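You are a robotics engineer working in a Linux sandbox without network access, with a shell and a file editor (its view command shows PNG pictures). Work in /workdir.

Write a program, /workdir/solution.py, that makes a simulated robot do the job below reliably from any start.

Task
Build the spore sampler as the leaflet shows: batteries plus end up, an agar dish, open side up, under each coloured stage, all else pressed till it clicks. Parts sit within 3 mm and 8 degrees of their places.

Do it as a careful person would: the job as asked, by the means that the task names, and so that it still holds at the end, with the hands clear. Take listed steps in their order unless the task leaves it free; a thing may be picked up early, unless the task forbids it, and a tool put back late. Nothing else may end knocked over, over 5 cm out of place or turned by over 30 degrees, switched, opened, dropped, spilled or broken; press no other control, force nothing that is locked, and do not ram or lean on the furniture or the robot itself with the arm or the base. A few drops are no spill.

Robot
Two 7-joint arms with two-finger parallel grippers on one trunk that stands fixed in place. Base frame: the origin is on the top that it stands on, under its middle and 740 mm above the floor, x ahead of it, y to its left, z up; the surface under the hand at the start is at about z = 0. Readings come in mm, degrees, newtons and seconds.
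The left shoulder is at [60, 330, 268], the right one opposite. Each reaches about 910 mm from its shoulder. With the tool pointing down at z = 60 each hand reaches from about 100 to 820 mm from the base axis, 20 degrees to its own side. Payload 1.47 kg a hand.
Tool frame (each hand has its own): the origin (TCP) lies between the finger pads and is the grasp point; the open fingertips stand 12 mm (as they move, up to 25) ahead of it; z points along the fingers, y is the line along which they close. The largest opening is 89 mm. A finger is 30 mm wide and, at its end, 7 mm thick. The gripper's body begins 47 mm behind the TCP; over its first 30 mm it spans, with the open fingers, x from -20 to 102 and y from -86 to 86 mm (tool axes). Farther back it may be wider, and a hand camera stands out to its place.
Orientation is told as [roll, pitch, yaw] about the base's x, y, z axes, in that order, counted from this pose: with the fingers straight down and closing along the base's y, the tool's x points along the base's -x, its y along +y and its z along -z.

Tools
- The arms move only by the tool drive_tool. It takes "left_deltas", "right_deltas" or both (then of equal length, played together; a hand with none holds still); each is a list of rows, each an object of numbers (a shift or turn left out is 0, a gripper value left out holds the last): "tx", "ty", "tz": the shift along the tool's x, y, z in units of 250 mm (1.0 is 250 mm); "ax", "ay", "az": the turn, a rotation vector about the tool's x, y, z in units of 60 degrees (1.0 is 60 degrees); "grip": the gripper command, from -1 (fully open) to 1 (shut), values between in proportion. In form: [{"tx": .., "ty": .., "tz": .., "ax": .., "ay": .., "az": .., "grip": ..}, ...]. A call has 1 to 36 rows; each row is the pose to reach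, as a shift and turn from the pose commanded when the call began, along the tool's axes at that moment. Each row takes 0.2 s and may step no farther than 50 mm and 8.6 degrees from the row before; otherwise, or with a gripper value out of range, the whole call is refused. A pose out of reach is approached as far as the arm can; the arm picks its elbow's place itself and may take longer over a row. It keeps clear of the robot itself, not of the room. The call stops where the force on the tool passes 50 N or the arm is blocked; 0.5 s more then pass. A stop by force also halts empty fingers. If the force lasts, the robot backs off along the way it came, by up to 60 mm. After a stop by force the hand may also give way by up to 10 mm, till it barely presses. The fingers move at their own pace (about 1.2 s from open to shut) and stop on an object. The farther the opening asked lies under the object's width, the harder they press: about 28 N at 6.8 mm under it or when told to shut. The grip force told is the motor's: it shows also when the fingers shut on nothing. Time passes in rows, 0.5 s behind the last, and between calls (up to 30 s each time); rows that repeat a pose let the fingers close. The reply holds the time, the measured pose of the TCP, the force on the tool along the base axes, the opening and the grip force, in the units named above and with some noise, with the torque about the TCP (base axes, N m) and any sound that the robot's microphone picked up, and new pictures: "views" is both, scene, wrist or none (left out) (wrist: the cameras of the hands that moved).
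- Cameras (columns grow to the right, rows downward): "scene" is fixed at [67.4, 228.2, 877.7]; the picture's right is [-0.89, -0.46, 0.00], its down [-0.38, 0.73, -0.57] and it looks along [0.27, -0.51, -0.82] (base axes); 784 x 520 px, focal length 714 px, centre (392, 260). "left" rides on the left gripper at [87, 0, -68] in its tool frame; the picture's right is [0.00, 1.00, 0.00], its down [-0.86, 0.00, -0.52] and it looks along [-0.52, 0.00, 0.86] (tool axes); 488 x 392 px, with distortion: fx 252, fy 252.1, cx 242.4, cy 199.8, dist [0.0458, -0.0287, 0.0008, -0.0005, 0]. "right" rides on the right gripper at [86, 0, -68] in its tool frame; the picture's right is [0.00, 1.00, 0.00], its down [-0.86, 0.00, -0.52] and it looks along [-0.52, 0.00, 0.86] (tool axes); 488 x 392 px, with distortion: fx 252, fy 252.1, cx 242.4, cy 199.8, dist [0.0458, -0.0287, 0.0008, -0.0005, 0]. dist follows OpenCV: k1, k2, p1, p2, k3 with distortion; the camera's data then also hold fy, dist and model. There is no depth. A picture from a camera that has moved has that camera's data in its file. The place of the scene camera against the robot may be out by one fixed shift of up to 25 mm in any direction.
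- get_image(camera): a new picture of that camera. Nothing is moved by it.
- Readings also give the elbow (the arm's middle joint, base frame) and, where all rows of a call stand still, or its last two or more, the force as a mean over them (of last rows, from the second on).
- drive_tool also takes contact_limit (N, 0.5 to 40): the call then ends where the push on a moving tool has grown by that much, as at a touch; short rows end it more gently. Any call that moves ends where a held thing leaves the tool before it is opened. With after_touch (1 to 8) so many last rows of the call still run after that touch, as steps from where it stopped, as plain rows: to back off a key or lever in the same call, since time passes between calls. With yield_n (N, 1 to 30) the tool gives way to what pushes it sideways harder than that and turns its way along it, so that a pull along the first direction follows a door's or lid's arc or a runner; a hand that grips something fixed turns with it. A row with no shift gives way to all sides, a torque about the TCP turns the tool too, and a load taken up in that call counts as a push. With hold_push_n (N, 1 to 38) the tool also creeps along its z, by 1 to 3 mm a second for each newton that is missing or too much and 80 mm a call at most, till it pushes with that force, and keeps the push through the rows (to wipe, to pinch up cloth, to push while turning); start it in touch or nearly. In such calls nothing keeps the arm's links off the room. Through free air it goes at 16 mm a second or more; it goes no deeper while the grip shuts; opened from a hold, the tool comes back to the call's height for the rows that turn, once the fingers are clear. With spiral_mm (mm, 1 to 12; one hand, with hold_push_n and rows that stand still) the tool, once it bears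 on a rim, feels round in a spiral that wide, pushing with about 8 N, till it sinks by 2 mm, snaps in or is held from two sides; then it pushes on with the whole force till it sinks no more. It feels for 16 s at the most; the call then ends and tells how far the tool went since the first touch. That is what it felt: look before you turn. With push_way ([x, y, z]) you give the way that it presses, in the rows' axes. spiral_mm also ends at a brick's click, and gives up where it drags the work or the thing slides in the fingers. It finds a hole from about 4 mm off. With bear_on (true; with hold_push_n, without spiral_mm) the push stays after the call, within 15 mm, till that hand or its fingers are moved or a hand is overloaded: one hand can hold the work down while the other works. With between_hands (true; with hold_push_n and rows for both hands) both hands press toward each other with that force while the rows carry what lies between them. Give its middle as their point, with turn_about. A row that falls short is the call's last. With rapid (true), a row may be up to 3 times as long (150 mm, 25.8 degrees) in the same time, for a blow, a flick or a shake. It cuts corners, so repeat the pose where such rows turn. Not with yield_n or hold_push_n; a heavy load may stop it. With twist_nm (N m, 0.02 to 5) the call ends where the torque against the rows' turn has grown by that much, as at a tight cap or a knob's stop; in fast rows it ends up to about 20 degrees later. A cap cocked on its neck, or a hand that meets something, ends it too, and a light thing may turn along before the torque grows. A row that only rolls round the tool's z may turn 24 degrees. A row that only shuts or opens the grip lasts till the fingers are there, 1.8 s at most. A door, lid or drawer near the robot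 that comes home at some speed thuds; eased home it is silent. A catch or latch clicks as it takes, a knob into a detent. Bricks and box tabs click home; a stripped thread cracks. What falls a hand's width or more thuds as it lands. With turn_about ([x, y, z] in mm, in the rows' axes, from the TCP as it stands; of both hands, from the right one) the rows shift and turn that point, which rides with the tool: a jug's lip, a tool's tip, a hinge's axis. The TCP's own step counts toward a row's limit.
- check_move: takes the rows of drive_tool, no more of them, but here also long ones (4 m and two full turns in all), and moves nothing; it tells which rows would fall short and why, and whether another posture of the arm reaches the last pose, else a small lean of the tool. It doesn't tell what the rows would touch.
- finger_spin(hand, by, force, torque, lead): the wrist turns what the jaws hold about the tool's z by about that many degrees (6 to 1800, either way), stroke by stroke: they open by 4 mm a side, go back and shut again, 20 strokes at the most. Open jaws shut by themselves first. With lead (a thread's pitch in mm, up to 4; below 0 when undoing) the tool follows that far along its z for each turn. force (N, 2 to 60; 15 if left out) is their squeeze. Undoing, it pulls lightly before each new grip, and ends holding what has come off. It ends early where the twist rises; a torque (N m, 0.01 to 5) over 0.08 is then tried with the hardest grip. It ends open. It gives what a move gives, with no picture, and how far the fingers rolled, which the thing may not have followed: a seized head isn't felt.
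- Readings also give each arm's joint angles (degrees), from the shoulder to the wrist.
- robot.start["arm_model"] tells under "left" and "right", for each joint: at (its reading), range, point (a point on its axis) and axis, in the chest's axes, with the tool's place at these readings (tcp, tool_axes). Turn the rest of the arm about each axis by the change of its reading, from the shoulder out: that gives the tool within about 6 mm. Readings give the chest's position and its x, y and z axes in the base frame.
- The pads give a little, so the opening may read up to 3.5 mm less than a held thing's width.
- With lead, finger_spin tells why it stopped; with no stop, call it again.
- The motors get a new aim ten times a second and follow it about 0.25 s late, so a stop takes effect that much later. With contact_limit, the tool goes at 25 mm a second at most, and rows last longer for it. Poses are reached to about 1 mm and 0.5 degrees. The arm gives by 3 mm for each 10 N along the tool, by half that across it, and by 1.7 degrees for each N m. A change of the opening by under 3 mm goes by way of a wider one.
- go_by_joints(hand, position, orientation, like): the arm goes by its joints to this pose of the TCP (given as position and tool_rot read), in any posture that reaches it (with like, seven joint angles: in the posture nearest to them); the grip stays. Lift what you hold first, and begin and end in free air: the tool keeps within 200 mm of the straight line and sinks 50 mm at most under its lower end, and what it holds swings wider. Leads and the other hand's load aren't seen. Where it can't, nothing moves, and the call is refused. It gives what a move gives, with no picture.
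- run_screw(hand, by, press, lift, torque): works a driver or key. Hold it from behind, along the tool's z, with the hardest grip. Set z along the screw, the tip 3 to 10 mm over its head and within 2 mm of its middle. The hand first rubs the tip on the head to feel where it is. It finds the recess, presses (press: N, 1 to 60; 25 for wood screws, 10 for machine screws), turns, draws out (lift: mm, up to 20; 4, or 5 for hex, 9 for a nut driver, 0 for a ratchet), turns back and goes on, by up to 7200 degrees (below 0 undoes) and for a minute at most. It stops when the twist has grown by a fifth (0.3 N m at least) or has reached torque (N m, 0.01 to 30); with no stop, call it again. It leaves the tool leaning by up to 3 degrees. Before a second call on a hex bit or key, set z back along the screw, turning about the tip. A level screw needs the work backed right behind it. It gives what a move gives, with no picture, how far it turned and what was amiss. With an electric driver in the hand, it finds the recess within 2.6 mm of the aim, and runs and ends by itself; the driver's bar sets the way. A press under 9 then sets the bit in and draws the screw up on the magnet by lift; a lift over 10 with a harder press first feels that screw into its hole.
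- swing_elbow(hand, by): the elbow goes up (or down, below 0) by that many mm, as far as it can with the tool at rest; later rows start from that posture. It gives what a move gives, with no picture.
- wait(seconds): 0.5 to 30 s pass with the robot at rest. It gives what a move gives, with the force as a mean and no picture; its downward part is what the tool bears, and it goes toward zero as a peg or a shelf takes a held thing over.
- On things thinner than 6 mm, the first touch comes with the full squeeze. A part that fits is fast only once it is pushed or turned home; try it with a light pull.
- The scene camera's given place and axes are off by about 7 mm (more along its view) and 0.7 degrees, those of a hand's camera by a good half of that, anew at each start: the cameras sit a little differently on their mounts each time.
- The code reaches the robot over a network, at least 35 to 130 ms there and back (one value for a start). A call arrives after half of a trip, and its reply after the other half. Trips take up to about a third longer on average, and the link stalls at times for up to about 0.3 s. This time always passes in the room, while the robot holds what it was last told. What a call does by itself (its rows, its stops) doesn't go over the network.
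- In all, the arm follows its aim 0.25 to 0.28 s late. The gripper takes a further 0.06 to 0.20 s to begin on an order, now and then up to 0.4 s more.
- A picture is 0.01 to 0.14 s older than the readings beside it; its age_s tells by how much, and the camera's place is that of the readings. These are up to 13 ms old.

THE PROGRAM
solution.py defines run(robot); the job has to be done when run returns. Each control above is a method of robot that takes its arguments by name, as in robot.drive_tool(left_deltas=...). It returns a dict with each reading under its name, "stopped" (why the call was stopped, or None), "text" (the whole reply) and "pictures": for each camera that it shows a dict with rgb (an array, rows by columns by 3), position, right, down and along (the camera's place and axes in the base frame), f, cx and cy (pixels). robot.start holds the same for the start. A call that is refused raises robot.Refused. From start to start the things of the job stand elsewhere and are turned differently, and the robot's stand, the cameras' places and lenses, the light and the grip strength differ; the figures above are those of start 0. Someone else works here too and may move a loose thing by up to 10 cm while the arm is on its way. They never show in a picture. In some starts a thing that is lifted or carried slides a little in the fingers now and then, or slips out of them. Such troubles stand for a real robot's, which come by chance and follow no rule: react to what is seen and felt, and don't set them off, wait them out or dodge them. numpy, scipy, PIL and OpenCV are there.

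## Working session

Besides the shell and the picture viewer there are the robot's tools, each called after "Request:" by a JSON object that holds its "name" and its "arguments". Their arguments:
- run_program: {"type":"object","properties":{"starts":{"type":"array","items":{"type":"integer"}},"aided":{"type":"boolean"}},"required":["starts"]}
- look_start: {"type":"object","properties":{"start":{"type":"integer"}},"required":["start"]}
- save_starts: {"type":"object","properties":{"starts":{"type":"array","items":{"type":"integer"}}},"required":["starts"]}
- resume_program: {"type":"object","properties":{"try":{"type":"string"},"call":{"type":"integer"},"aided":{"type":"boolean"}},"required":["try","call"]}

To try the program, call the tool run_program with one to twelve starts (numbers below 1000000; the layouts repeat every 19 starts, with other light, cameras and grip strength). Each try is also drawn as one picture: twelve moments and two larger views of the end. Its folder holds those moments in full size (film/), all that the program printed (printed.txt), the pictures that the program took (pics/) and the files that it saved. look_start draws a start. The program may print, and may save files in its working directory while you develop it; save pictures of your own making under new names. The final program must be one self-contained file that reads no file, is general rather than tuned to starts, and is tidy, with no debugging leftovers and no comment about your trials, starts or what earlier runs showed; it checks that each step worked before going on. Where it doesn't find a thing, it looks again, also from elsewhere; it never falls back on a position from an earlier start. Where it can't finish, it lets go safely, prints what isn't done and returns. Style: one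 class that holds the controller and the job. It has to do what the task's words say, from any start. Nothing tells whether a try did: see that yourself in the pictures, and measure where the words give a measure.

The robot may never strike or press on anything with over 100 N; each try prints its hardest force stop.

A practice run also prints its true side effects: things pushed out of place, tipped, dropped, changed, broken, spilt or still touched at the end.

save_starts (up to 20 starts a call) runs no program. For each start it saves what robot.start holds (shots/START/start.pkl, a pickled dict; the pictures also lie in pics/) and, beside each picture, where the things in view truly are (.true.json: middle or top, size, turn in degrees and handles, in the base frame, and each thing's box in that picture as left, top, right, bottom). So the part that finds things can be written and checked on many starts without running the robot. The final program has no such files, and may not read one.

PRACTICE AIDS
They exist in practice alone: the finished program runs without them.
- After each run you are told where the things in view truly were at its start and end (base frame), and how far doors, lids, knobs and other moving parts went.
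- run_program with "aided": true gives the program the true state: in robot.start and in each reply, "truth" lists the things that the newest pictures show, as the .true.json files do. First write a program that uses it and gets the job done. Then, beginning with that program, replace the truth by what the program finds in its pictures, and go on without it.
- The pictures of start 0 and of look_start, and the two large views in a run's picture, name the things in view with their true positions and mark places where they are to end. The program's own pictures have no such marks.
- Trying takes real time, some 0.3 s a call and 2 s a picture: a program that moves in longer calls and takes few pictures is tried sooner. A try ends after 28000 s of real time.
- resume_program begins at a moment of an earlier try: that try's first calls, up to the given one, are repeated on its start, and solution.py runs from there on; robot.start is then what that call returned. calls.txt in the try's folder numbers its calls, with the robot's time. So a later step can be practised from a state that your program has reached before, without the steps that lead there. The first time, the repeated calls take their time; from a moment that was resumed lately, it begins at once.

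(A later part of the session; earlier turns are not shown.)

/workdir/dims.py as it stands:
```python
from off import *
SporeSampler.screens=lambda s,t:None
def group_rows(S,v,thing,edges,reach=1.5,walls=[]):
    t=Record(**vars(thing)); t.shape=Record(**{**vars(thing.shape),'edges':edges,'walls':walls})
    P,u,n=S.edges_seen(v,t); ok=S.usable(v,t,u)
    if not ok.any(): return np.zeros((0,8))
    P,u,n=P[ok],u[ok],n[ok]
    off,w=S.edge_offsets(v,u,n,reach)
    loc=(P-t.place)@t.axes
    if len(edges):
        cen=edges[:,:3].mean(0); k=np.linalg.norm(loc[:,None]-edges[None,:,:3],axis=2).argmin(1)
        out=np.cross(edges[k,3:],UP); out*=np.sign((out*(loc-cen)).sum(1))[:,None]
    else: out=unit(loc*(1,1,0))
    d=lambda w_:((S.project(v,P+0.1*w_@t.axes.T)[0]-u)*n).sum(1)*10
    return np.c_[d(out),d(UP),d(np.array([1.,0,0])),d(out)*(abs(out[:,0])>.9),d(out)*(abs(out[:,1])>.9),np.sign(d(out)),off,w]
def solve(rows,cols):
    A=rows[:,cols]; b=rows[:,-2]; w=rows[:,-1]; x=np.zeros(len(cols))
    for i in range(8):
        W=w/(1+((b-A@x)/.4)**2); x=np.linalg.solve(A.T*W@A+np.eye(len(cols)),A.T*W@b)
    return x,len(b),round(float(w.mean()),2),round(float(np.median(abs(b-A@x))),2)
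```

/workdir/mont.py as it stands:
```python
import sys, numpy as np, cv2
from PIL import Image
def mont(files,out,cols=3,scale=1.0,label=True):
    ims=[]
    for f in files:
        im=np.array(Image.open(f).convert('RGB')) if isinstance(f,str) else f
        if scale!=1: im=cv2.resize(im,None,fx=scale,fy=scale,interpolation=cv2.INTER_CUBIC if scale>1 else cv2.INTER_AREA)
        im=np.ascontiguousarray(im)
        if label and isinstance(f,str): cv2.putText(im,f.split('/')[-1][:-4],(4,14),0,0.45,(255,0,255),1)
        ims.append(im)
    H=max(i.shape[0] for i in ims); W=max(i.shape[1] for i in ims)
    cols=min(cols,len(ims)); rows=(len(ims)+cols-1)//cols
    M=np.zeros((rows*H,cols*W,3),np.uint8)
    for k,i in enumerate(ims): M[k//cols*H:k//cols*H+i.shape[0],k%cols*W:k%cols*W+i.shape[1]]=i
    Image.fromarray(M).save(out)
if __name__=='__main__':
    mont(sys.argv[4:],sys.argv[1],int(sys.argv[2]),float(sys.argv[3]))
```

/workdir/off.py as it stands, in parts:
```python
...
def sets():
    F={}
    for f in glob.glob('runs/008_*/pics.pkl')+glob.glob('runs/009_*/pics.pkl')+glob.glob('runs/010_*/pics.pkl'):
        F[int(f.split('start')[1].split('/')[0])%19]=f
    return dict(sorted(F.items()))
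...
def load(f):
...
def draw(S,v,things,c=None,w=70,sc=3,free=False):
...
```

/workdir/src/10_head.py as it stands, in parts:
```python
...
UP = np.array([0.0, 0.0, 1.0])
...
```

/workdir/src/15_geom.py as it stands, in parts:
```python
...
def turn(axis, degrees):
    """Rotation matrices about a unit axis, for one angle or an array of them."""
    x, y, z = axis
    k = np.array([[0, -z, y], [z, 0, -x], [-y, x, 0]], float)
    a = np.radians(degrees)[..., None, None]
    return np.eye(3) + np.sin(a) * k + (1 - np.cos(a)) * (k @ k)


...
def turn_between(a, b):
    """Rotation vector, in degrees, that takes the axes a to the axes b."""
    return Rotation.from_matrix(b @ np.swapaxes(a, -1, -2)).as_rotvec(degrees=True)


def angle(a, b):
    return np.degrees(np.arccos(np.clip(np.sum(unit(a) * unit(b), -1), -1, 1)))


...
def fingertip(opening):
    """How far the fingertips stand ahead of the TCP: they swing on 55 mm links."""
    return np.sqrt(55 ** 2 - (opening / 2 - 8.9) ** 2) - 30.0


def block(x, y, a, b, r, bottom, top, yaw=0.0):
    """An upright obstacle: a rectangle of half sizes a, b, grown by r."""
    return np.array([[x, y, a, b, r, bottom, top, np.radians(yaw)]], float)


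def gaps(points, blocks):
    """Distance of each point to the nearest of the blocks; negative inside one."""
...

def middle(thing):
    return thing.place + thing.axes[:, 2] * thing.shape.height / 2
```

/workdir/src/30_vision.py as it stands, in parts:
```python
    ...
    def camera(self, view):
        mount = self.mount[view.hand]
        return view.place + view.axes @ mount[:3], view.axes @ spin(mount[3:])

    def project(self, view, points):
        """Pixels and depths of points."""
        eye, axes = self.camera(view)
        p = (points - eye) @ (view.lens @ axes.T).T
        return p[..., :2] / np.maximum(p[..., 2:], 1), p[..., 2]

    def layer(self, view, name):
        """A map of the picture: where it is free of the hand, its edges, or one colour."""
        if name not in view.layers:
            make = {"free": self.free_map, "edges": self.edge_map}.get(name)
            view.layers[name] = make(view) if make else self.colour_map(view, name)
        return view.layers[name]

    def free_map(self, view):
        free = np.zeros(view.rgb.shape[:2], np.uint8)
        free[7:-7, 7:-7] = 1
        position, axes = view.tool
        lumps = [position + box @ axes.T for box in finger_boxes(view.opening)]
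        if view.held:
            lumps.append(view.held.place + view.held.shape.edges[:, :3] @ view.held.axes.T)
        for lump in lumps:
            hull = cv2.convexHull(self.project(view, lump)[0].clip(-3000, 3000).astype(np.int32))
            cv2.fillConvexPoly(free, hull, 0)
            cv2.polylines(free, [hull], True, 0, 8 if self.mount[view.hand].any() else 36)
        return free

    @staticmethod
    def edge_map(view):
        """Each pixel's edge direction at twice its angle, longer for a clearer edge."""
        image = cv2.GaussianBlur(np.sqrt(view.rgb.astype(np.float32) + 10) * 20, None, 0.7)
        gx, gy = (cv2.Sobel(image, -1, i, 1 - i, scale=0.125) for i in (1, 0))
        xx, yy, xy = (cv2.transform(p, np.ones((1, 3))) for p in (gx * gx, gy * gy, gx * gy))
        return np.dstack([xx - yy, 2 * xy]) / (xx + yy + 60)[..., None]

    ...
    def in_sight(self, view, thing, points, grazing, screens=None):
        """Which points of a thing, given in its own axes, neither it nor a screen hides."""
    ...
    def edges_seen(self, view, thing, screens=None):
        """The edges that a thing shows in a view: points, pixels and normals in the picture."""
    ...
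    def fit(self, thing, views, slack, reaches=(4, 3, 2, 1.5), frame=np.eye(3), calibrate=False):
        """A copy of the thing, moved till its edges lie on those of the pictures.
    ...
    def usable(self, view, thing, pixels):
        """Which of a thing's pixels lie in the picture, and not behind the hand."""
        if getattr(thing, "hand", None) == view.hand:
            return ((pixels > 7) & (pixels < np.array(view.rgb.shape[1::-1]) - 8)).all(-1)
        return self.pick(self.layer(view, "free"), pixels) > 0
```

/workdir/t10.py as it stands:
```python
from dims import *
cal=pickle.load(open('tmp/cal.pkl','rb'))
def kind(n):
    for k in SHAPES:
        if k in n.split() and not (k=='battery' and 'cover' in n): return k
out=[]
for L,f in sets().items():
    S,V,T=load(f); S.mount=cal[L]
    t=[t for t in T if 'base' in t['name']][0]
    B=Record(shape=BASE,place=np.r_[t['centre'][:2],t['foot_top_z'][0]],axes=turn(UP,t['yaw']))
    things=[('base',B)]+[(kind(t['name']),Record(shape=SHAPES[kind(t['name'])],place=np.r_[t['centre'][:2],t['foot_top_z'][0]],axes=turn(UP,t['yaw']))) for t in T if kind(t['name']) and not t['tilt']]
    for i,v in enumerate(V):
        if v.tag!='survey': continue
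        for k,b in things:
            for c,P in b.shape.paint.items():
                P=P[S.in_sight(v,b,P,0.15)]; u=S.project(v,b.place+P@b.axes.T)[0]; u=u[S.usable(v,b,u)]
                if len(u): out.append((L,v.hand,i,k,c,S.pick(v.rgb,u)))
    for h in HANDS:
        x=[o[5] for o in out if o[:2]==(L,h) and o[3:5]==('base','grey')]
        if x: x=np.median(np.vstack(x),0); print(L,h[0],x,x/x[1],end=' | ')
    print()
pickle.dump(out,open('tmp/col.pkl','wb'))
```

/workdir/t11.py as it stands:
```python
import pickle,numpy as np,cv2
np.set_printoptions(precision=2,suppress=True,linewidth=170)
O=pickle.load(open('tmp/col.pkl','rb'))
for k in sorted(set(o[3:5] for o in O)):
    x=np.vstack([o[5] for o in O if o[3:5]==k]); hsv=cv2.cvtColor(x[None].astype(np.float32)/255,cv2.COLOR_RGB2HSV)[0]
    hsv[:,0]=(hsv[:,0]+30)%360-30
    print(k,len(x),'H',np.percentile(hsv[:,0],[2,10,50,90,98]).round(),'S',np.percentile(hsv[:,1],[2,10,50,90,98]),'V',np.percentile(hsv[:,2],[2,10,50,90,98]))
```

```bash
cd /workdir && sed -i "s/if kind(t\['name'\]) and not t\['tilt'\]/if kind(t['name']) and not t.get('tilt',1)/" t10.py && python t10.py | tail -3 && python t11.py && python - <<'E'
from off import *
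for L,f in sets().items():
    S,V,T=load(f)
    print(L,len(T),[ {k:v for k,v in t.items() if k!='box'} for t in T if 'tilt' not in t or not any(w in t['name'] for w in 'stage dish battery cone cap meter base'.split())])
E
```

```text
16 l [221.5 213.  196.5] [1.04 1.   0.92] | 16 r [224. 217. 204.] [1.03 1.   0.94] | 
17 l [213. 208. 195.] [1.02 1.   0.94] | 17 r [221. 213. 196.] [1.04 1.   0.92] | 
18 l [233.5 234.  223. ] [1.   1.   0.95] | 18 r [229. 225. 212.] [1.02 1.   0.94] | 
('base', 'black') 3891 H [ 20.  30.  50. 180. 210.] S [0.02 0.03 0.09 0.2  0.36] V [0.09 0.12 0.21 0.36 0.52]
('base', 'grey') 2945 H [ 32.  37.  51. 156. 184.] S [0.01 0.03 0.07 0.15 0.19] V [0.56 0.68 0.82 0.93 0.99]
('battery', 'green') 4519 H [ 39.  45.  81. 135. 150.] S [0.11 0.26 0.38 0.45 0.51] V [0.13 0.17 0.24 0.38 0.49]
('battery', 'grey') 1563 H [  0.   1.  40. 220. 270.] S [0.   0.01 0.04 0.11 0.19] V [0.33 0.4  0.62 0.99 1.  ]
('blue', 'blue') 4575 H [ 24. 211. 218. 221. 235.] S [0.09 0.27 0.75 0.82 0.85] V [0.14 0.2  0.52 0.85 0.96]
('cap', 'orange') 2606 H [19. 20. 21. 24. 28.] S [0.42 0.62 0.73 0.86 0.92] V [0.27 0.35 0.71 0.89 0.96]
('cone', 'grey') 2557 H [  0.  20.  35. 207. 240.] S [0.   0.02 0.09 0.28 0.36] V [0.35 0.39 0.5  0.78 1.  ]
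('cover', 'black') 64 H [  0.   0. 180. 240. 240.] S [0.   0.   0.03 0.07 0.14] V [0.13 0.15 0.29 0.35 0.39]
('dish', 'amber') 9287 H [26. 30. 33. 35. 37.] S [0.21 0.51 0.81 0.87 0.89] V [0.33 0.43 0.59 0.73 0.83]
('dish', 'grey') 5754 H [ 29.  32.  38.  90. 195.] S [0.02 0.05 0.19 0.33 0.41] V [0.26 0.32 0.44 0.62 0.78]
('green', 'green') 4801 H [ 51.  80. 126. 132. 135.] S [0.33 0.49 0.62 0.75 0.83] V [0.14 0.2  0.4  0.62 0.72]
('meter', 'black') 1480 H [  0.  27.  38. 220. 270.] S [0.01 0.03 0.17 0.47 0.63] V [0.09 0.13 0.22 0.36 0.5 ]
('purple', 'purple') 6475 H [-26.   7. 270. 309. 325.] S [0.25 0.37 0.6  0.64 0.67] V [0.15 0.21 0.43 0.71 0.89]
('red', 'red') 6243 H [ 1.  2.  4. 12. 19.] S [0.5  0.7  0.8  0.92 0.97] V [0.27 0.34 0.55 0.77 0.87]
('yellow', 'yellow') 6767 H [34. 37. 47. 52. 59.] S [0.44 0.67 0.89 0.99 1.  ] V [0.31 0.4  0.68 0.94 1.  ]
0 18 [{'name': 'spore sampler parts board', 'centre': [358.0, -280.0, 13.0], 'size': [634.0, 340.0, 25.0], 'yaw': -90.0, 'tilt': 0, 'foot_top_z': [0.0, 25.0]}]
1 16 []
2 16 []
3 16 []
4 16 []
5 17 []
6 16 []
7 16 []
8 16 []
9 16 []
10 16 []
11 16 []
12 16 []
13 16 []
14 16 []
15 16 []
16 21 [{'name': 'spore sampler leaflet', 'centre': [579.0, -30.0, 133.0], 'size': [420.0, 193.0, 265.0], 'yaw': -90.0, 'tilt': 0, 'foot_top_z': [0.0, 265.0]}, {'name': 'yellow t-shirt', 'centre': [306.0, 395.0, 29.0], 'corners': [[309.0, 503.0, 2.0], [210.0, 430.0, 2.0], [299.0, 297.0, 36.0], [404.0, 400.0, 6.0]], 'top_z': 91.0}, {'name': 'folded teal t-shirt', 'centre': [527.0, 408.0, 31.0], 'size': [189.0, 229.0, 21.0], 'yaw': 91.0, 'tilt': 0, 'foot_top_z': [21.0, 42.0]}, {'name': 'spore sampler parts board', 'centre': [308.0, -30.0, 13.0], 'size': [634.0, 340.0, 25.0], 'yaw': -90.0, 'tilt': 0, 'foot_top_z': [0.0, 25.0]}]
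17 17 []
18 17 []
```

```bash
cd /workdir && cat > src/17_shapes.py <<'E'


def hoop(r, z, x=0.0, y=0.0):
    """Points along a level circle, each followed by its tangent."""
    a = np.linspace(0, 2 * np.pi, int(np.clip(2 * r, 12, 36)), endpoint=False)
    return np.c_[x + r * np.cos(a), y + r * np.sin(a), z + 0 * a, -np.sin(a), np.cos(a), 0 * a]


def stroke(a, b):
    """Points along a straight edge, each followed by its tangent."""
    along = np.subtract(b, a)
    length = np.sqrt(along @ along)
    count = min(max(int(length / 4), 2), 24)
    points = a + np.outer(np.arange(count) + 0.5, along / count)
    return np.hstack([points, np.tile(along / length, (count, 1))])


def outline(a, b, z, x=0.0):
    corners = [(x + a, b, z), (x - a, b, z), (x - a, -b, z), (x + a, -b, z)]
    return np.vstack([stroke(corners[i - 1], corners[i]) for i in range(4)])


def patch(xs, ys, zs):
    return np.stack(np.meshgrid(xs, ys, zs), -1).reshape(-1, 3).astype(float)


def turned(name, section, **more):
    """A round part from its section: radius, height and the colour that begins there."""
    corners = np.array([row[:2] for row in section], float)
    inside = np.zeros((400, 160), np.uint8)
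    cv2.fillPoly(inside, [np.rint(4 * corners + (0, 32)).astype(np.int32)], 1)
    field = (cv2.distanceTransform(1 - inside, cv2.DIST_L2, 3)
             - cv2.distanceTransform(inside, cv2.DIST_L2, 3)) / 4

    def distance(p):
        rows = (4 * p[..., 2] + 32.5).astype(int).clip(0, 399)
        return field[rows, np.minimum(4 * np.hypot(p[..., 0], p[..., 1]) + 0.5, 159).astype(int)]

    paint, walls = {}, []
    for a, b, row in zip(corners, corners[1:], section):
        if b[1] - a[1] > 3:
            walls.append((a, b))
        for r, z in stroke(a, b)[::2, :2] if len(row) > 2 else ():
            paint[row[2]] = np.vstack([paint.get(row[2], np.zeros((0, 3))), hoop(r, z)[::3, :3]])
    radius, height = corners.max(0)
    edges = np.vstack([hoop(r, z) for r, z in corners if r > 0])
    return Record(**dict(name=name, edges=edges, hull=edges[:, :3], walls=walls, paint=paint,
                         distance=distance, height=height, radius=radius, tiers=[]) | more)


def boxy(name, a, b, height, **more):
    """A box of half sizes a and b."""
    solid = block(0, 0, a, b, 0, 0, height)
    posts = [stroke((x, y, 0), (x, y, height)) for x in (-a, a) for y in (-b, b)]
    edges = np.vstack([outline(a, b, 0.8), outline(a, b, height), *posts])
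    return Record(**dict(name=name, edges=edges, hull=patch((-a, a), (-b, b), (0, height)), walls=[],
                         paint={}, distance=lambda p: gaps(p, solid), height=height, radius=0,
                         tiers=[]) | more)


def thing_at(shape, place, axes):
    """A thing with the middle of its foot at this place."""
    return Record(shape=shape, place=np.array(place, float), axes=axes, tag=object(), hand=None)


def middle(thing):
    return thing.place + thing.axes[:, 2] * thing.shape.height / 2


def tilt(thing):
    return angle(thing.axes[:, 2], UP)


def blocks_of(thing):
    """Upright blocks that enclose a thing."""
    shape, axes = thing.shape, thing.axes
    if shape.tiers and tilt(thing) < 5:
        x, y, z = thing.place
        return np.vstack([block(x, y, 0, 0, r, z, z + top) for r, top in shape.tiers])
    lead = axes[:, 2 if shape.radius else np.abs(axes[2]).argmin()]
    yaw = np.degrees(np.arctan2(lead[1], lead[0]))
    points = (thing.place + shape.hull @ axes.T) @ turn(UP, yaw)
    low, high = points.min(0), points.max(0)
    half = (high - low)[:2] / 2
    r = min(shape.radius * abs(axes[2, 2]), *half)
    return block(*(turn(UP, yaw) @ (low + high))[:2] / 2, *(half - r), r, low[2], high[2], yaw)


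def finger_boxes(opening):
    """The corners of the fingers' ends, shanks and links, in the tool's axes."""
    tip, y = fingertip(opening), opening / 2
    steps = [(0, 7, 0), (0, 9, 12), (0, 16, 42), (-10, 46, 72)]
    levels = [patch((-15.5, 15.5), (y + inner, y + outer), tip - back) for inner, outer, back in steps]
    boxes = [np.vstack(pair) for pair in zip(levels, levels[1:])]
    return boxes + [box * (1, -1, 1) for box in boxes]
E
python - <<'E'
s=open('/workdir/src/15_geom.py').read()
s=s[:s.index("\n\ndef middle")]
open('/workdir/src/15_geom.py','w').write(s)
E
cat > src/18_kit.py <<'E'


# ---------------------------------------------------------------------- the kit
COLOURS = {  # hue, its tolerance, least and most saturation, least and most brightness
    "purple": (295, 45, 0.3, 1, 0.1, 1), "blue": (218, 18, 0.5, 1, 0.1, 1),
    "green": (115, 42, 0.4, 1, 0.1, 1), "yellow": (51, 12, 0.55, 1, 0.2, 1),
    "red": (2, 13, 0.55, 1, 0.15, 1), "orange": (20, 7, 0.58, 1, 0.2, 1),
    "amber": (33, 7, 0.66, 1, 0.2, 1), "moss": (110, 55, 0.15, 0.8, 0.05, 0.6),
    "wood": (35, 10, 0.24, 0.66, 0.25, 1), "grey": (0, 180, 0, 0.33, 0.25, 1),
    "black": (0, 180, 0, 0.5, 0, 0.34), "dyed": (215, 175, 0.45, 1, 0.1, 1)}
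STAGES = ("purple", "blue", "green", "yellow", "red")

# mark: the colour that a part is sought by, a point that bears it, and that spot's radius.
SHAPES = {
    colour: turned(
        colour + " stage",
        [(0, 0.7, colour), (27.9, 0.7, colour), (27.9, 21.8, colour), (24.2, 22.3), (24.2, 26.3),
         (21, 26.3), (20.6, 22.4, colour), (0, 22.4)],
        mark=(colour, (0, 0, 14), 28), tiers=[(28, 22), (24.5, 27)])
    for colour in STAGES}
SHAPES.update(
    dish=turned(
        "agar dish",
        [(0, 0, "grey"), (19.4, 0), (19.6, 15), (17.9, 15), (18, 8.7, "amber"), (0, 8.7)],
        mark=("amber", (0, 0, 10), 17)),
    cap=turned(
        "dust cap", [(0, 0.6, "orange"), (13.4, 0.6, "orange"), (13.3, 15.7, "orange"), (0, 15.7)],
        mark=("orange", (0, 0, 8), 14)),
    cover=boxy(
        "battery cover", 21.8, 38.6, 21.6, mark=("black", (0, 0, 11), 32),
        paint={"black": patch((-18, 0, 18), np.linspace(-35, 35, 6), (0, 21.6))}),
    battery=turned(
        "battery",
        [(0, 0.8), (12.8, 0.8, "moss"), (12.9, 33.8), (12.8, 47.6, "grey"), (3.5, 48), (3.4, 49.8),
         (0, 49.8)],
        mark=("moss", (0, 0, 14), 14)),
    meter=turned(
        "flow meter",
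        [(0, 1.2), (4.7, 1.2, "black"), (4.9, 13.2), (9.3, 13.2, "black"), (9.3, 23),
         (9.2, 67.6, "black"), (9.2, 74.8, "black"), (0, 74.8)],
        mark=("black", (0, 0, 71), 10)),
    cone=turned(
        "inlet cone",
        [(0, 0), (27.9, 0), (27.9, 11.9, "grey"), (9.9, 26.9), (9.7, 39.6), (7.3, 40), (7.3, 30),
         (0, 30)],
        mark=("busy", (0, 0, 25), 24), tiers=[(28, 16), (23, 21), (17, 27), (10, 40)]))
BASE = boxy(
    "base", 100, 50, 46, mark=("black", (66, 0, 48), 32),
    edges=np.vstack([outline(100, 50, 46.2), hoop(13.5, 45.4, 66, 16), hoop(13.5, 45.4, 66, -16),
                     hoop(5.35, 45.4, -74)]),
    paint={"grey": patch(np.linspace(-92, 40, 9), (-42, -30, 30, 42), 46)})
BOARD = boxy("board", 170, 317, 9, edges=outline(170, 317, 9))
E
cat > src/35_find.py <<'E'

    # ------------------------------------------------------------------ finding things
    def screens(self, thing):
        """The blocks of the other things near one, which may hide it."""
        near = [blocks_of(other) for other in [self.base, *self.parts]
                if other and other.tag is not thing.tag and not other.hand and not thing.hand
                and np.linalg.norm((other.place - thing.place)[:2]) < 150]
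        return np.vstack(near) - (0, 0, 0, 0, 1, 0, 1, 0) if near else None

    def overhead(self, views, colour, level):
        """A map of the table: the share of the views that show this colour at that height."""
        total = count = 0
        for view in views:
            eye, axes = self.camera(view)
            cells = np.c_[CELL * np.eye(3)[:, :2], np.r_[MAP_CORNER, level] - eye]
            free = self.layer(view, "free")
            both = cv2.warpPerspective(
                np.dstack([self.layer(view, colour) & free, free]), view.lens @ axes.T @ cells,
                MAP_SIZE, flags=cv2.WARP_INVERSE_MAP | cv2.INTER_NEAREST)
            both = both * (MAP_SPOTS @ axes[:2, 2] + (level * UP - eye) @ axes[:, 2] > 30)[..., None]
            total, count = total + both[..., 0], count + both[..., 1]
        return (total / (count + 0.3)).astype(np.float32)

    def spots(self, views, colour, level, radius, count):
        """The places on one level that look most like a patch of this colour and size."""
        share = self.overhead(views, colour, level)
        fine, coarse = (cv2.GaussianBlur(share, None, radius * k / CELL) for k in (0.4, 1.0))
        merit = fine - coarse
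        peaks = (merit == cv2.dilate(merit, np.ones((9, 9)))) & (merit > 0.03)
        places = np.c_[MAP_SPOTS[peaks], np.full(peaks.sum(), level)]
        free = gaps(places, self.obstacles(soft=False)) > 2
        return [(m, place) for m, place in sorted(zip(merit[peaks][free], places[free].tolist()))[::-1][:count]]

    def best_views(self, views, point, count):
        """The nearest views that show the point."""
        seen = [(self.project(view, point), view) for view in views]
        seen = [(depth * (1 + (np.linalg.norm(pixel - view.lens[:2, 2]) / 260) ** 4), i)
                for i, ((pixel, depth), view) in enumerate(seen)
                if depth > 50 and self.pick(self.layer(view, "free"), pixel)]
        return [views[i] for _, i in sorted(seen)[:count]]

    def likeness(self, thing, views, shifts=np.zeros((1, 3))):
        """How well the pictures show the thing's edges and colours, for each shift of it."""
        sums = np.zeros((4, len(shifts)))
        screens = self.screens(thing)
        for view in views:
            slide = self.project(view, middle(thing) + shifts)[0] - self.project(view, middle(thing))[0]
            _, pixels, normals = self.edges_seen(view, thing, screens)
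            doubled = np.c_[normals[:, 0] ** 2 - normals[:, 1] ** 2, 2 * normals.prod(1)]
            at = pixels + slide[:, None]
            usable = self.usable(view, thing, at)
            agreement = (self.pick(self.layer(view, "edges"), at) * doubled).sum(-1)
            sums[:2] += (agreement * usable).sum(1), usable.sum(1)
            for colour, points in thing.shape.paint.items():
                points = points[self.in_sight(view, thing, points, 0.15, screens)]
                at = self.project(view, thing.place + points @ thing.axes.T)[0] + slide[:, None]
                usable = self.usable(view, thing, at)
                sums[2:] += (self.pick(self.layer(view, colour), at) * usable).sum(1), usable.sum(1)
        return sums[0] / (sums[1] + 10) * (sums[2] + 2) / (sums[3] + 4)

    def stances(self, shape):
        """The ways that a part may be turned where it rests."""
        if shape is BASE:
            return list(turn(UP, np.arange(0, 360, 3)))
        if not shape.radius:
            sides = np.eye(3), turn((0, 1, 0), 90), turn((1, 0, 0), 90)
            return [turn(UP, yaw) @ side for side in sides for yaw in range(0, 180, 9)]
        leans = [(0, 360), (180, 360), (20, 60), (90, 15)] + [(123, 20)] * (shape is SHAPES["cone"])
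        return [turn(UP, yaw) @ turn((0, 1, 0), lean)
                for lean, step in leans for yaw in range(0, 360, step)]

    def search(self, shape, spot, views):
        """The best account of the pictures by a thing of this shape whose mark is near the spot."""
        views = self.best_views(views, np.array(spot), 1 if shape is BASE else 4)
        if not views:
            return None
        shifts = patch(*[np.arange(-12, 13, 3)] * 2, 0)
        guesses = []
        for axes in self.stances(shape):
            guess = thing_at(shape, spot - axes @ shape.mark[1], axes)
            guess.place[2] = self.ground(middle(guess)) - (shape.hull @ axes[2]).min()
            if abs((guess.place + axes @ shape.mark[1])[2] - spot[2]) < 25:
                likeness = self.likeness(guess, views, shifts)
                guess.place += shifts[likeness.argmax()]
                guesses.append((likeness.max(), guess))
        found = []
        for _, guess in sorted(guesses, key=lambda pair: -pair[0])[:4]:
            slack = [9, 9, 15, 0, 0, 5] if shape is BASE else [4, 4, 3, 8, 8, 8]
            found.append(self.fit(guess, views, slack, (6, 4, 3, 2, 1.5)))
            found[-1].likeness = self.likeness(found[-1], views)[0]
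        return max(found, key=lambda thing: thing.likeness, default=None)

    def ground(self, point):
        """The height of what a loose thing at this point would rest on."""
        under = [blocks_of(thing)[0] for thing in (self.board, self.base) if thing]
        return max([row[6] for row in under if gaps(np.r_[point[:2], row[6]], row[None]) <= 0.01] + [0])

    def obstacles(self, soft=True):
        return np.vstack([self.fixtures] + [blocks_of(t) for t in [self.base, *self.parts] if t and not t.hand])
E
python - <<'E'
s=open('/workdir/src/30_vision.py').read()
s=s.replace('''    @staticmethod
    def pick(''','''    def colour_map(self, view, name):
        if name == "busy":
            return (np.linalg.norm(self.layer(view, "edges"), axis=2) > 0.4).astype(np.uint8)
        if "hsv" not in view.layers:
            view.layers["hsv"] = cv2.split(cv2.cvtColor(view.rgb, cv2.COLOR_RGB2HSV_FULL))
        hue, saturation, value = view.layers["hsv"]
        middle_hue, tolerance, *limits = COLOURS[name]
        near = np.abs((np.arange(256) * 360 / 256 - middle_hue + 180) % 360 - 180) <= tolerance
        least_s, most_s, least_v, most_v = (int(255 * limit) for limit in limits)
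        return (near[hue] & (saturation >= least_s) & (saturation <= most_s)
                & (value >= least_v) & (value <= most_v)).astype(np.uint8)

    @staticmethod
    def pick(''')
s=s.replace('''        return np.dstack([xx - yy, 2 * xy]) / (xx + yy + 60)[..., None]''','''        return cv2.GaussianBlur(np.dstack([xx - yy, 2 * xy]) / (xx + yy + 30)[..., None], None, 0.7)''')
s=s.replace('getattr(thing, "hand", None)','thing.hand')
s=s.replace("view.held.shape.edges[:, :3]","view.held.shape.hull")
open('/workdir/src/30_vision.py','w').write(s)
s=open('/workdir/src/18_kit.py').read()
s+='''CELL, MAP_CORNER, MAP_SIZE = 3.0, (-30.0, -900.0), (260, 600)
MAP_SPOTS = MAP_CORNER + CELL * np.stack(np.meshgrid(*map(np.arange, MAP_SIZE)), -1)
'''
open('/workdir/src/18_kit.py','w').write(s)
E
cat > t12.py <<'E'
from off import *
for L,f in sets().items():
    S,V,T=load(f); t=[t for t in T if 'base' in t['name']][0]
    t0=time.time(); out=[]
    vs=[v for v in V if v.tag=='survey']
    for m,spot in S.spots(vs,'black',55,32,10):
        b=S.search(BASE,spot,vs)
        if b: out.append((round(b.likeness,2),round(b.match,2),round(float(m),2),np.linalg.norm(b.place[:2]-t['centre'][:2]).round(),turn_between(b.axes,turn(UP,t['yaw']))[2].round()))
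    print(L,round(time.time()-t0,1),[tuple(map(float,o)) for o in sorted(out)[::-1][:3]])
E
python t12.py
```

```text
0 8.9 [(0.79, 0.97, 0.27, 2.0, -0.0), (0.25, 0.4, 0.33, 240.0, -4.0), (0.16, 0.2, 0.34, 350.0, -82.0)]
1 9.1 [(0.79, 0.97, 0.22, 3.0, 0.0), (0.28, 0.42, 0.2, 326.0, 28.0), (0.23, 0.4, 0.17, 201.0, -4.0)]
2 9.2 [(0.8, 1.0, 0.25, 4.0, -0.0), (0.8, 1.0, 0.25, 4.0, -0.0), (0.21, 0.28, 0.36, 203.0, -14.0)]
3 8.8 [(0.81, 0.98, 0.22, 4.0, -0.0), (0.81, 0.98, 0.21, 4.0, -0.0), (0.29, 0.4, 0.24, 236.0, 177.0)]
4 8.7 [(0.81, 0.99, 0.23, 1.0, -0.0), (0.81, 0.99, 0.21, 1.0, -0.0), (0.22, 0.35, 0.21, 268.0, 180.0)]
5 8.8 [(0.72, 0.96, 0.29, 2.0, -0.0), (0.72, 0.96, 0.27, 2.0, -0.0), (0.26, 0.35, 0.17, 238.0, 19.0)]
6 8.9 [(0.78, 0.95, 0.19, 5.0, 1.0), (0.78, 0.94, 0.21, 5.0, 1.0), (0.23, 0.43, 0.19, 337.0, 27.0)]
7 8.6 [(0.8, 0.99, 0.23, 8.0, 0.0), (0.3, 0.24, 0.16, 354.0, 104.0), (0.28, 0.46, 0.26, 278.0, 1.0)]
8 8.5 [(0.78, 1.0, 0.27, 4.0, 0.0), (0.78, 0.99, 0.23, 4.0, 0.0), (0.24, 0.39, 0.37, 261.0, 162.0)]
9 8.4 [(0.81, 1.0, 0.19, 4.0, 0.0), (0.4, 0.33, 0.24, 8.0, -4.0), (0.23, 0.45, 0.36, 334.0, -90.0)]
10 8.3 [(0.19, 0.32, 0.36, 210.0, -9.0), (0.18, 0.3, 0.34, 315.0, 90.0), (0.15, 0.15, 0.3, 409.0, -0.0)]
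11 8.4 [(0.19, 0.3, 0.29, 332.0, 91.0), (0.14, 0.2, 0.29, 671.0, -90.0), (0.13, 0.21, 0.33, 188.0, -12.0)]
12 8.4 [(0.77, 0.99, 0.25, 6.0, -0.0), (0.77, 0.99, 0.23, 6.0, -0.0), (0.25, 0.44, 0.33, 242.0, -9.0)]
13 8.3 [(0.79, 0.99, 0.23, 5.0, -0.0), (0.32, 0.43, 0.38, 193.0, 150.0), (0.22, 0.32, 0.25, 343.0, 80.0)]
14 8.4 [(0.81, 0.99, 0.11, 5.0, -0.0), (0.28, 0.44, 0.37, 305.0, 92.0), (0.24, 0.44, 0.18, 258.0, 176.0)]
15 8.3 [(0.78, 0.95, 0.21, 4.0, -0.0), (0.78, 0.95, 0.17, 4.0, -0.0), (0.19, 0.31, 0.31, 286.0, 15.0)]
16 8.3 [(0.81, 0.99, 0.23, 3.0, -0.0), (0.36, 0.68, 0.17, 321.0, 168.0), (0.27, 0.6, 0.28, 503.0, 170.0)]
17 8.4 [(0.77, 0.93, 0.24, 4.0, -0.0), (0.77, 0.93, 0.21, 4.0, -0.0), (0.27, 0.34, 0.21, 245.0, -46.0)]
18 8.5 [(0.24, 0.41, 0.36, 263.0, -3.0), (0.21, 0.34, 0.26, 338.0, 90.0), (0.19, 0.22, 0.28, 406.0, -172.0)]
```

```bash
cd /workdir && cat > t12.py <<'E'
from off import *
ims=[]
for L,f in sets().items():
    S,V,T=load(f); t=[t for t in T if 'base' in t['name']][0]
    vs=[v for v in V if v.tag=='survey']
    c=np.array(t['centre'])+turn(UP,t['yaw'])@(66,0,0)
    sp=S.spots(vs,'black',55,32,60)
    print(L,[(i,round(float(m),2),np.hypot(*(np.array(s)-c)[:2]).round().item()) for i,(m,s) in enumerate(sp) if np.hypot(*(np.array(s)-c)[:2])<40])
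    if L in(10,11,18):
        ims+=[np.dstack([S.overhead(vs,c,z)[100:500]*255 for c in cs]).astype(np.uint8) for cs,z in((('black','grey','wood'),55),(('dyed','busy','amber'),20))]
mont(ims,'tmp/a.png',6,1.2)
E
python t12.py
```

```text
0 [(6, 0.27, 18.0), (10, 0.23, 10.0)]
1 [(3, 0.22, 15.0)]
2 [(5, 0.25, 12.0), (7, 0.25, 15.0)]
3 [(4, 0.22, 21.0), (6, 0.21, 13.0)]
4 [(7, 0.23, 18.0), (8, 0.21, 15.0)]
5 [(1, 0.29, 14.0), (4, 0.27, 17.0)]
6 [(2, 0.21, 13.0), (5, 0.19, 16.0)]
7 [(4, 0.23, 26.0)]
8 [(3, 0.27, 19.0), (7, 0.23, 13.0)]
9 [(5, 0.24, 19.0), (9, 0.19, 12.0)]
10 [(10, 0.28, 19.0), (11, 0.27, 11.0)]
11 [(10, 0.26, 18.0)]
12 [(4, 0.25, 12.0), (7, 0.23, 18.0)]
13 [(9, 0.23, 20.0), (11, 0.19, 12.0)]
14 [(8, 0.11, 18.0), (10, 0.1, 18.0)]
15 [(3, 0.21, 16.0), (7, 0.17, 16.0)]
16 [(3, 0.23, 19.0)]
17 [(3, 0.24, 21.0), (5, 0.21, 9.0)]
18 [(11, 0.18, 15.0), (14, 0.16, 15.0)]
```

View /workdir/tmp/a.png

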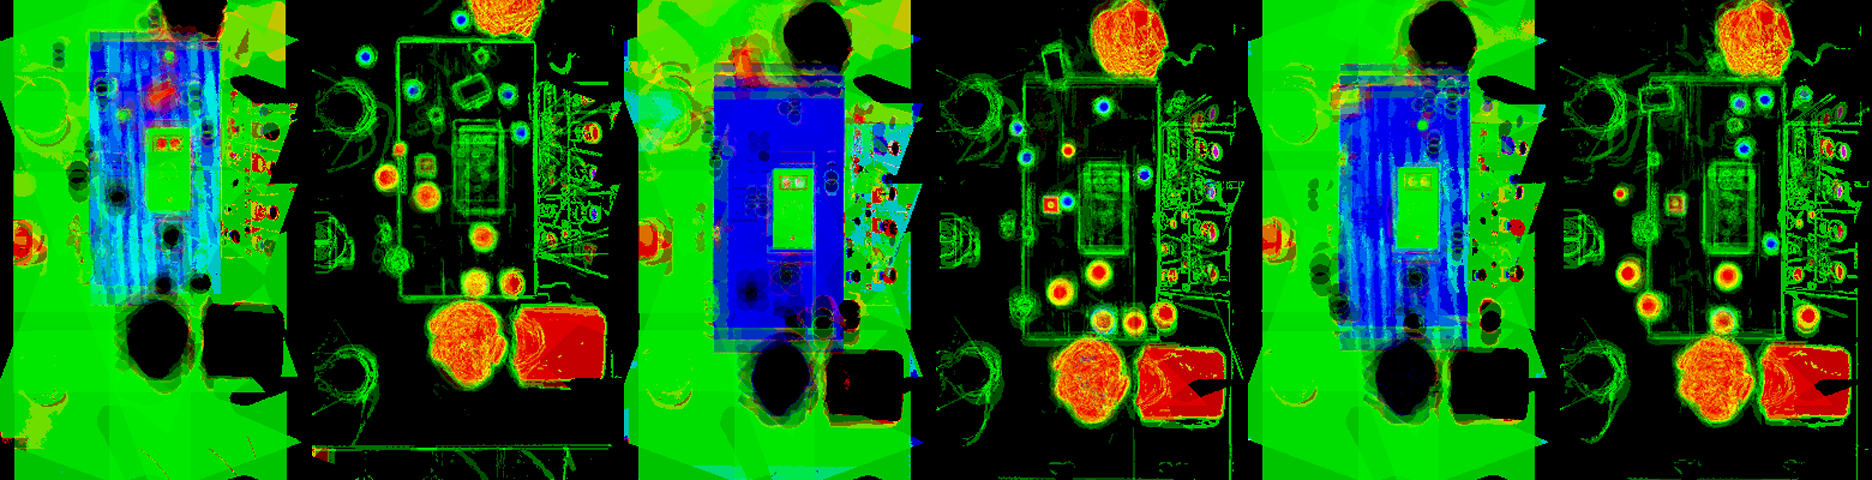

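```bash
cd /workdir && python - <<'E'
s=open('src/15_geom.py').read()
a=s.index("def block(")
s=s[:a]+'''def block(x, y, a, b, r, bottom, top, yaw=0.0, lean=0.0):
    """An obstacle: a rectangle of half sizes a, b, grown by r; it may lean along x."""
    return np.array([[x, y, a, b, r, bottom, top, np.radians(yaw), lean]], float)


def gaps(points, blocks):
    """Distance of each point to the nearest of the blocks; negative inside one."""
    x, y, a, b, r, bottom, top, yaw, lean = blocks.T.astype(np.float32)
    p = np.asarray(points, np.float32)
    z = p[..., 2:3]
    dx, dy = p[..., 0:1] - x - lean * z, p[..., 1:2] - y
    u = np.abs(dx * np.cos(yaw) + dy * np.sin(yaw)) - a
    v = np.abs(dy * np.cos(yaw) - dx * np.sin(yaw)) - b
    side = np.sqrt(np.maximum(u, 0) ** 2 + np.maximum(v, 0) ** 2) + np.minimum(np.maximum(u, v), 0) - r
    height = np.maximum(z - top, bottom - z)
    outside = np.sqrt(np.maximum(side, 0) ** 2 + np.maximum(height, 0) ** 2)
    return (outside + np.minimum(np.maximum(side, height), 0)).min(-1, initial=999)


def grown(blocks, by):
    return blocks + (0, 0, 0, 0, by, 0, by, 0, 0)
'''
open('src/15_geom.py','w').write(s)
s=open('src/18_kit.py').read()
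s=s.replace("BOARD = boxy(\"board\", 170, 317, 9, edges=outline(170, 317, 9))\n",'''BOARD = boxy("board", 170, 317, 9, edges=outline(170, 317, 9))
LEAFLET = boxy("leaflet", 0.5, 210, 297, paint={"near busy": patch(-1, np.arange(-200, 201, 10), (20, 50, 80, 110))})
COUNTS = {kind: {"dish": 5, "battery": 2}.get(kind, 1) for kind in SHAPES}
''')
open('src/18_kit.py','w').write(s)
s=open('src/30_vision.py').read()
s=s.replace('''        if "hsv" not in''','''        if name.startswith("near "):
            return cv2.dilate(self.layer(view, name[5:]), np.ones((11, 11)))
        if name.startswith("sharp "):
            return self.layer(view, name[6:]) & self.layer(view, "near busy")
        if "hsv" not in''')
open('src/30_vision.py','w').write(s)
s=open('src/35_find.py').read()
s=s.replace("np.vstack(near) - (0, 0, 0, 0, 1, 0, 1, 0) if near","grown(np.vstack(near), -1) if near")
s=s.replace("share = self.overhead(views, colour, level)","share = self.overhead(views, \"sharp \" + colour, level)")
s=s.replace('''        free = gaps(places, self.obstacles(soft=False)) > 2
        return [(m, place) for m, place in sorted(zip(merit[peaks][free], places[free].tolist()))[::-1][:count]]
''','''        free = gaps(places, grown(self.obstacles(), 3)) > 0
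        return list(places[free][np.argsort(-merit[peaks][free])[:count]])
''')
s=s.replace("shifts = patch(*[np.arange(-12, 13, 3)] * 2, 0)","shifts = patch(*[np.arange(-24, 25, 4) if shape is BASE else np.arange(-12, 13, 3)] * 2, 0)")
s=s.replace("np.arange(0, 360, 3)","np.arange(0, 360, 4)")
a=s.index("    def obstacles")
s=s[:a]+'''    def obstacles(self):
        things = [thing for thing in [self.base, *self.parts] if thing and not thing.hand]
        return np.vstack([self.fixtures, *map(blocks_of, things)])

    def find_base(self, views):
        """The base, sought by the black frame of its battery bay."""
        for spot in self.spots(views, "black", 55, 32, 25):
            base = self.search(BASE, spot, views)
            if base and base.likeness > 0.5:
                return base
        return None

    def find_fixtures(self, views):
        """Map the board with its block, the leaflet behind it and the cloths."""
        wood = self.overhead(views, "wood", 9)
        inner, outer = (cv2.blur(wood, (int(340 / CELL) + k, int(634 / CELL) + k)) for k in (0, 10))
        at = np.unravel_index((inner - 0.9 * outer).argmax(), wood.shape)
        self.board = self.fit(thing_at(BOARD, np.r_[MAP_SPOTS[at], 0], np.eye(3)), views,
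                              [20, 20, 0, 0, 0, 3], (12, 8, 4, 2))
        place, axes = self.board.place, self.board.axes
        leaflet = thing_at(LEAFLET, place + axes @ (178, 0, 7), axes @ turn((0, 1, 0), 30))
        shifts = patch(0, np.arange(-300, 301, 4), 0)
        likeness = [self.likeness(thing_at(LEAFLET, leaflet.place + s, leaflet.axes), views)[0] for s in shifts[::1]] if 0 else self.likeness(leaflet, views, shifts)
        leaflet.place += shifts[np.argmax(likeness)]
        self.leaflet=self.fit(leaflet,views,[5,10,0,0,2,0],(8,5,3,2))

    def find_parts(self, views):
        """Add the parts that aren't known yet, as far as the pictures show them."""
        for kind, shape in SHAPES.items():
            wanted = COUNTS[kind] - sum(part.shape is shape for part in self.parts)
            if not wanted:
                continue
            colour, point, radius = shape.mark
            levels = [point[2] + 6] + [16] * (point[2] > 40)
            spots = [spot for level in levels for spot in self.spots(views, colour, level, radius, wanted + 3)]
            found = [self.search(shape, spot, views) for spot in spots]
            found=sorted(filter(None, found), key=lambda part: -part.likeness)
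            self.log[kind]=found
            for part in found:
                if wanted and part.likeness > 0.1 and gaps(middle(part), self.obstacles()) > 3:
                    self.parts.append(part)
                    wanted -= 1
'''
open('src/35_find.py','w').write(s)
E
cat > t13.py <<'E'
from off import *
cal=pickle.load(open('tmp/cal.pkl','rb'))
ims=[]
for L,f in sets().items():
    S,V,T=load(f); t=[t for t in T if 'base' in t['name']][0]
    vs=[v for v in V if v.tag=='survey']; t0=time.time()
    b=S.find_base(vs); t1=time.time()
    for v in V: v.layers.pop('free',0)
    S.mount=cal[L]
    S.find_fixtures(vs)
    print(L,round(t1-t0,1),round(time.time()-t1,1),b and (b.place[:2]-t['centre'][:2]).round(),S.board.place,turn_between(np.eye(3),S.board.axes)[2].round(2),S.board.match.round(2),S.leaflet.place,tilt(S.leaflet).round(1),S.leaflet.match.round(2))
    if L%4==0: ims+=[draw(S,v,[S.board,S.leaflet],w=0,sc=2)[200:] for v in (vs[4],)]
mont(ims,'tmp/a.png',2,.8)
E
python t13.py
```

```text
0 2.3 0.5 [-1.  1.] [ 358.04 -280.32   -0.  ] 0.09 0.59 [ 531.47 -280.41    9.08] 31.6 0.86
1 4.3 0.6 [-3.  1.] [ 358.39 -130.01   -0.  ] -0.01 0.57 [ 532.18 -129.36    6.67] 29.7 0.82
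2 3.3 0.5 [2. 4.] [358.05 -79.94  -0.  ] 0.02 0.83 [ 535.54 -151.35   10.38] 32.5 0.33
3 5.2 0.5 [-4.  0.] [358.31  20.35  -0.  ] -0.01 0.83 [535.7   47.34   8.48] 31.1 0.55
4 4.3 0.5 [ 1. -1.] [358.94  19.2   -0.  ] 0.06 0.62 [532.26  19.11   7.3 ] 30.2 0.81
5 2.4 0.5 [0. 2.] [358.27 -30.42  -0.  ] -0.0 0.72 [531.62 -30.57   8.51] 31.1 0.73
6 3.4 0.5 [ 2. -5.] [ 358.62 -130.27   -0.  ] -0.05 0.7 [ 532.1  -129.75    7.79] 30.6 0.9
7 4.4 0.5 [-5.  7.] [357.41 119.56  -0.  ] 0.01 0.81 [534.12 103.5    8.37] 31.0 0.34
8 3.4 0.5 [ 3. -2.] [ 357.69 -279.98   -0.  ] 0.03 0.7 [ 531.09 -280.02    7.55] 30.4 0.9
9 2.4 0.6 [-0. -6.] [358.19 -80.1   -0.  ] 0.04 0.61 [530.88 -80.61   8.22] 30.9 0.85
10 3.4 0.5 [-2. -1.] [ 357.11 -179.86   -0.  ] -0.04 0.81 [ 530.72 -179.41    7.75] 30.6 0.77
11 2.4 0.5 [-3. -1.] [358.71 -79.49  -0.  ] -0.0 0.65 [532.41 -79.88   7.97] 30.7 0.88
12 3.4 0.5 [6. 3.] [ 358.38 -280.74   -0.  ] 0.09 0.62 [ 531.43 -281.07    9.22] 31.7 0.83
13 4.5 0.6 [-5. -0.] [358.42 -80.36  -0.  ] 0.0 0.78 [531.62 -80.86   8.85] 31.4 0.8
14 10.2 0.5 [ 3. -4.] [359.27 -80.29  -0.  ] 0.13 0.63 [532.14 -80.81   7.56] 30.4 0.79
15 3.4 0.5 [ 4. -2.] [ 358.01 -130.63   -0.  ] -0.02 0.68 [ 537.21 -140.71    8.58] 31.2 0.64
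16 3.1 0.6 [-3. -2.] [307.61 -30.47  -0.  ] 0.05 0.67 [482.01 -30.37   6.71] 29.8 0.42
17 3.4 0.6 [-4. -1.] [ 357.34 -129.74   -0.  ] -0.01 0.69 [ 531.23 -129.23    5.46] 28.8 0.91
18 8.9 0.5 [ 1. -3.] [357.85 -80.41  -0.  ] 0.03 0.69 [531.26 -80.88   8.41] 31.1 0.81
```

View /workdir/tmp/a.png

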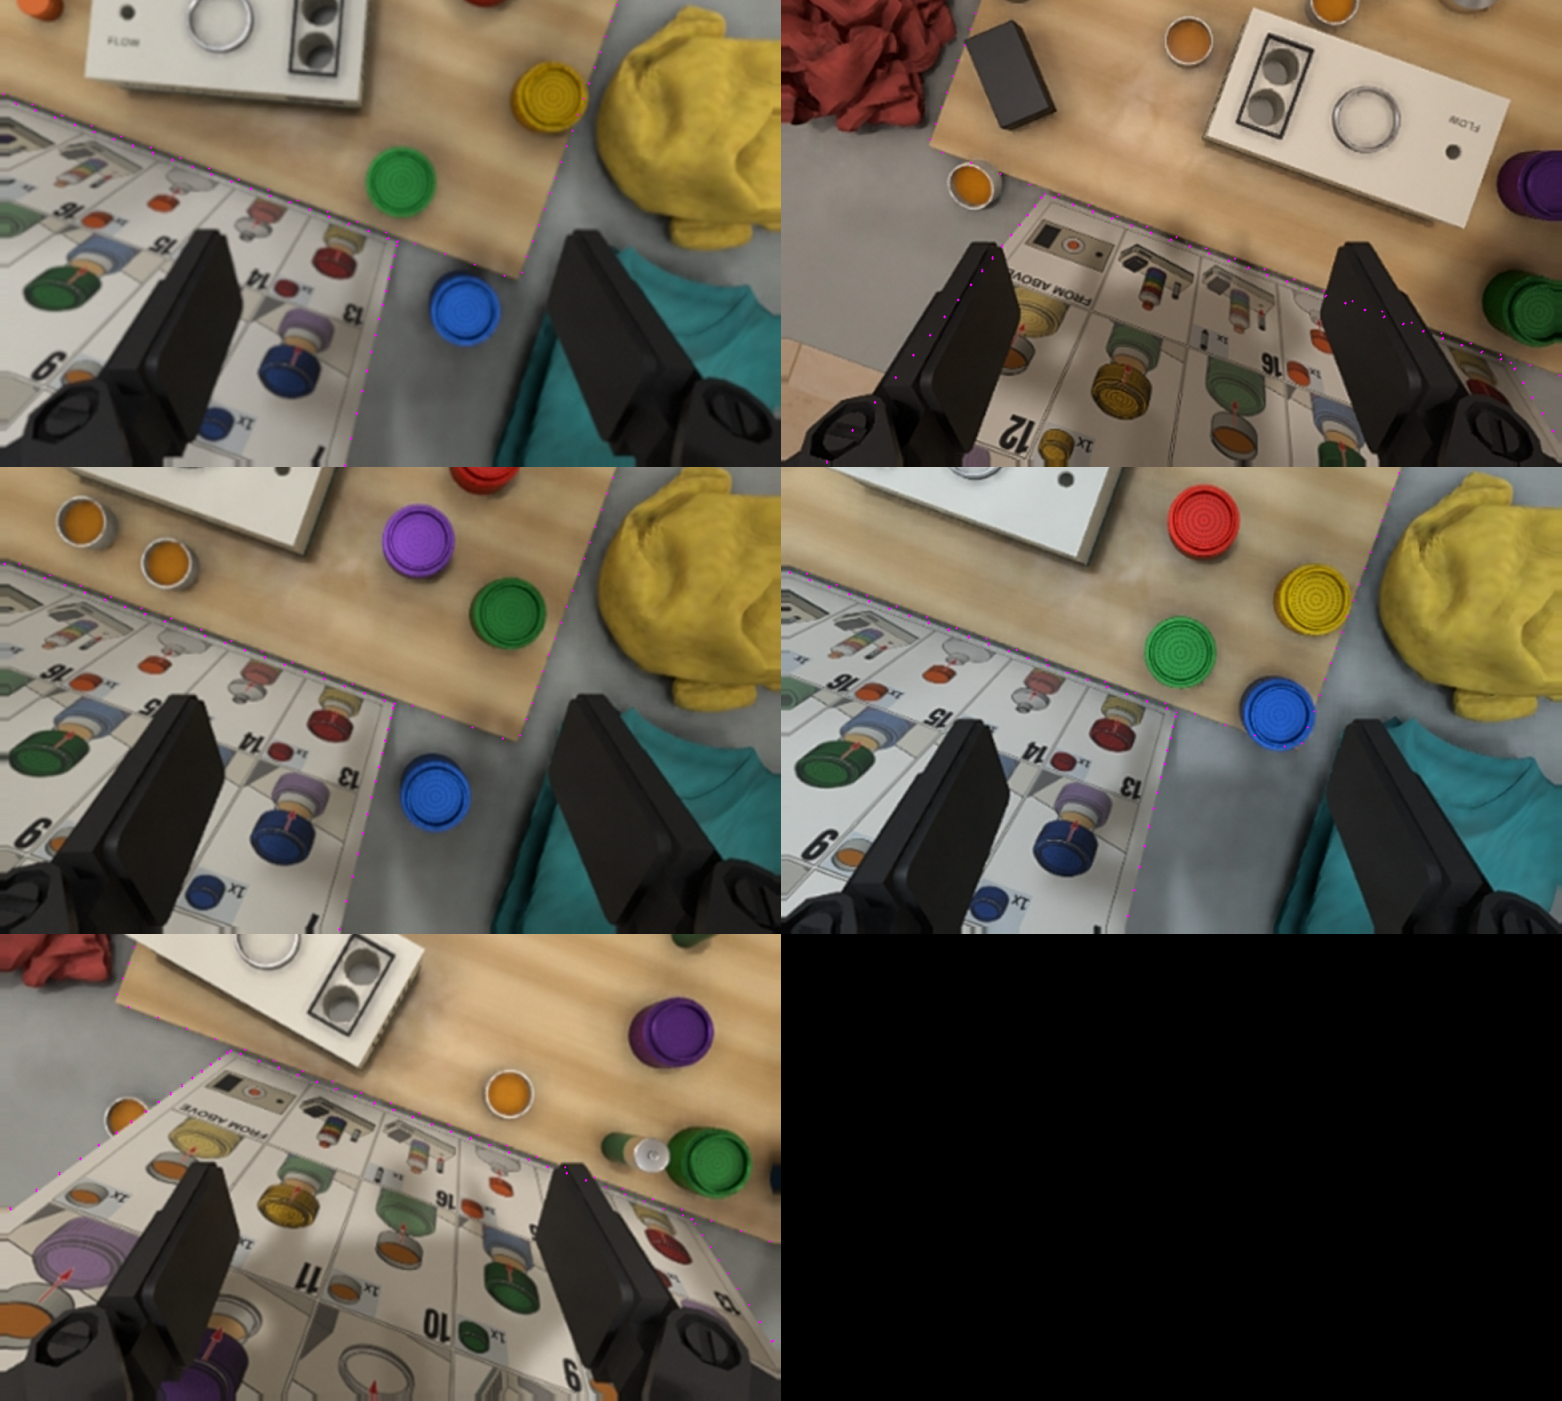

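```bash
cd /workdir && cat > t14.py <<'E'
from off import *
cal=pickle.load(open('tmp/cal.pkl','rb'))
for L,f in sets().items():
    if L not in(2,3,7,15,16): continue
    S,V,T=load(f); vs=[v for v in V if v.tag=='survey']; S.mount=cal[L]
    S.find_fixtures(vs)
    l=S.fit(thing_at(LEAFLET,S.board.place+(173.5,0,8),turn((0,1,0),30.6)),V,[2,5,0,0,1,0],(3,2,2))
    print(L,l.place-S.board.place,l.match)
E
python t14.py
```

```text
2 [176.15   0.41   5.62] 0.30999765939956164
3 [176.74  -0.18   4.89] 0.35821968781760494
7 [176.11  -1.48   5.93] 0.3896974614359858
15 [176.16  -1.88   7.08] 0.39017036738859173
16 [174.32   0.65   6.84] 0.1967064177094422
```

```bash
cd /workdir && cat > t14.py <<'E'
from off import *
cal=pickle.load(open('tmp/cal.pkl','rb')); ims=[]
for L,f in sets().items():
    if L not in(2,3,7,15): continue
    S,V,T=load(f); vs=[v for v in V if v.tag=='survey']; S.mount=cal[L]
    S.find_fixtures(vs)
    l=thing_at(LEAFLET,S.board.place+(173.5,0,8),turn((0,1,0),30.6))
    for s in(-1,1): ims+=[draw(S,S.best_views(vs,l.place+(0,s*210,0),1)[0],[l],w=0,sc=1.6)]
mont(ims,'tmp/a.png',4,.6)
E
python t14.py
```

```text
(no output)
```

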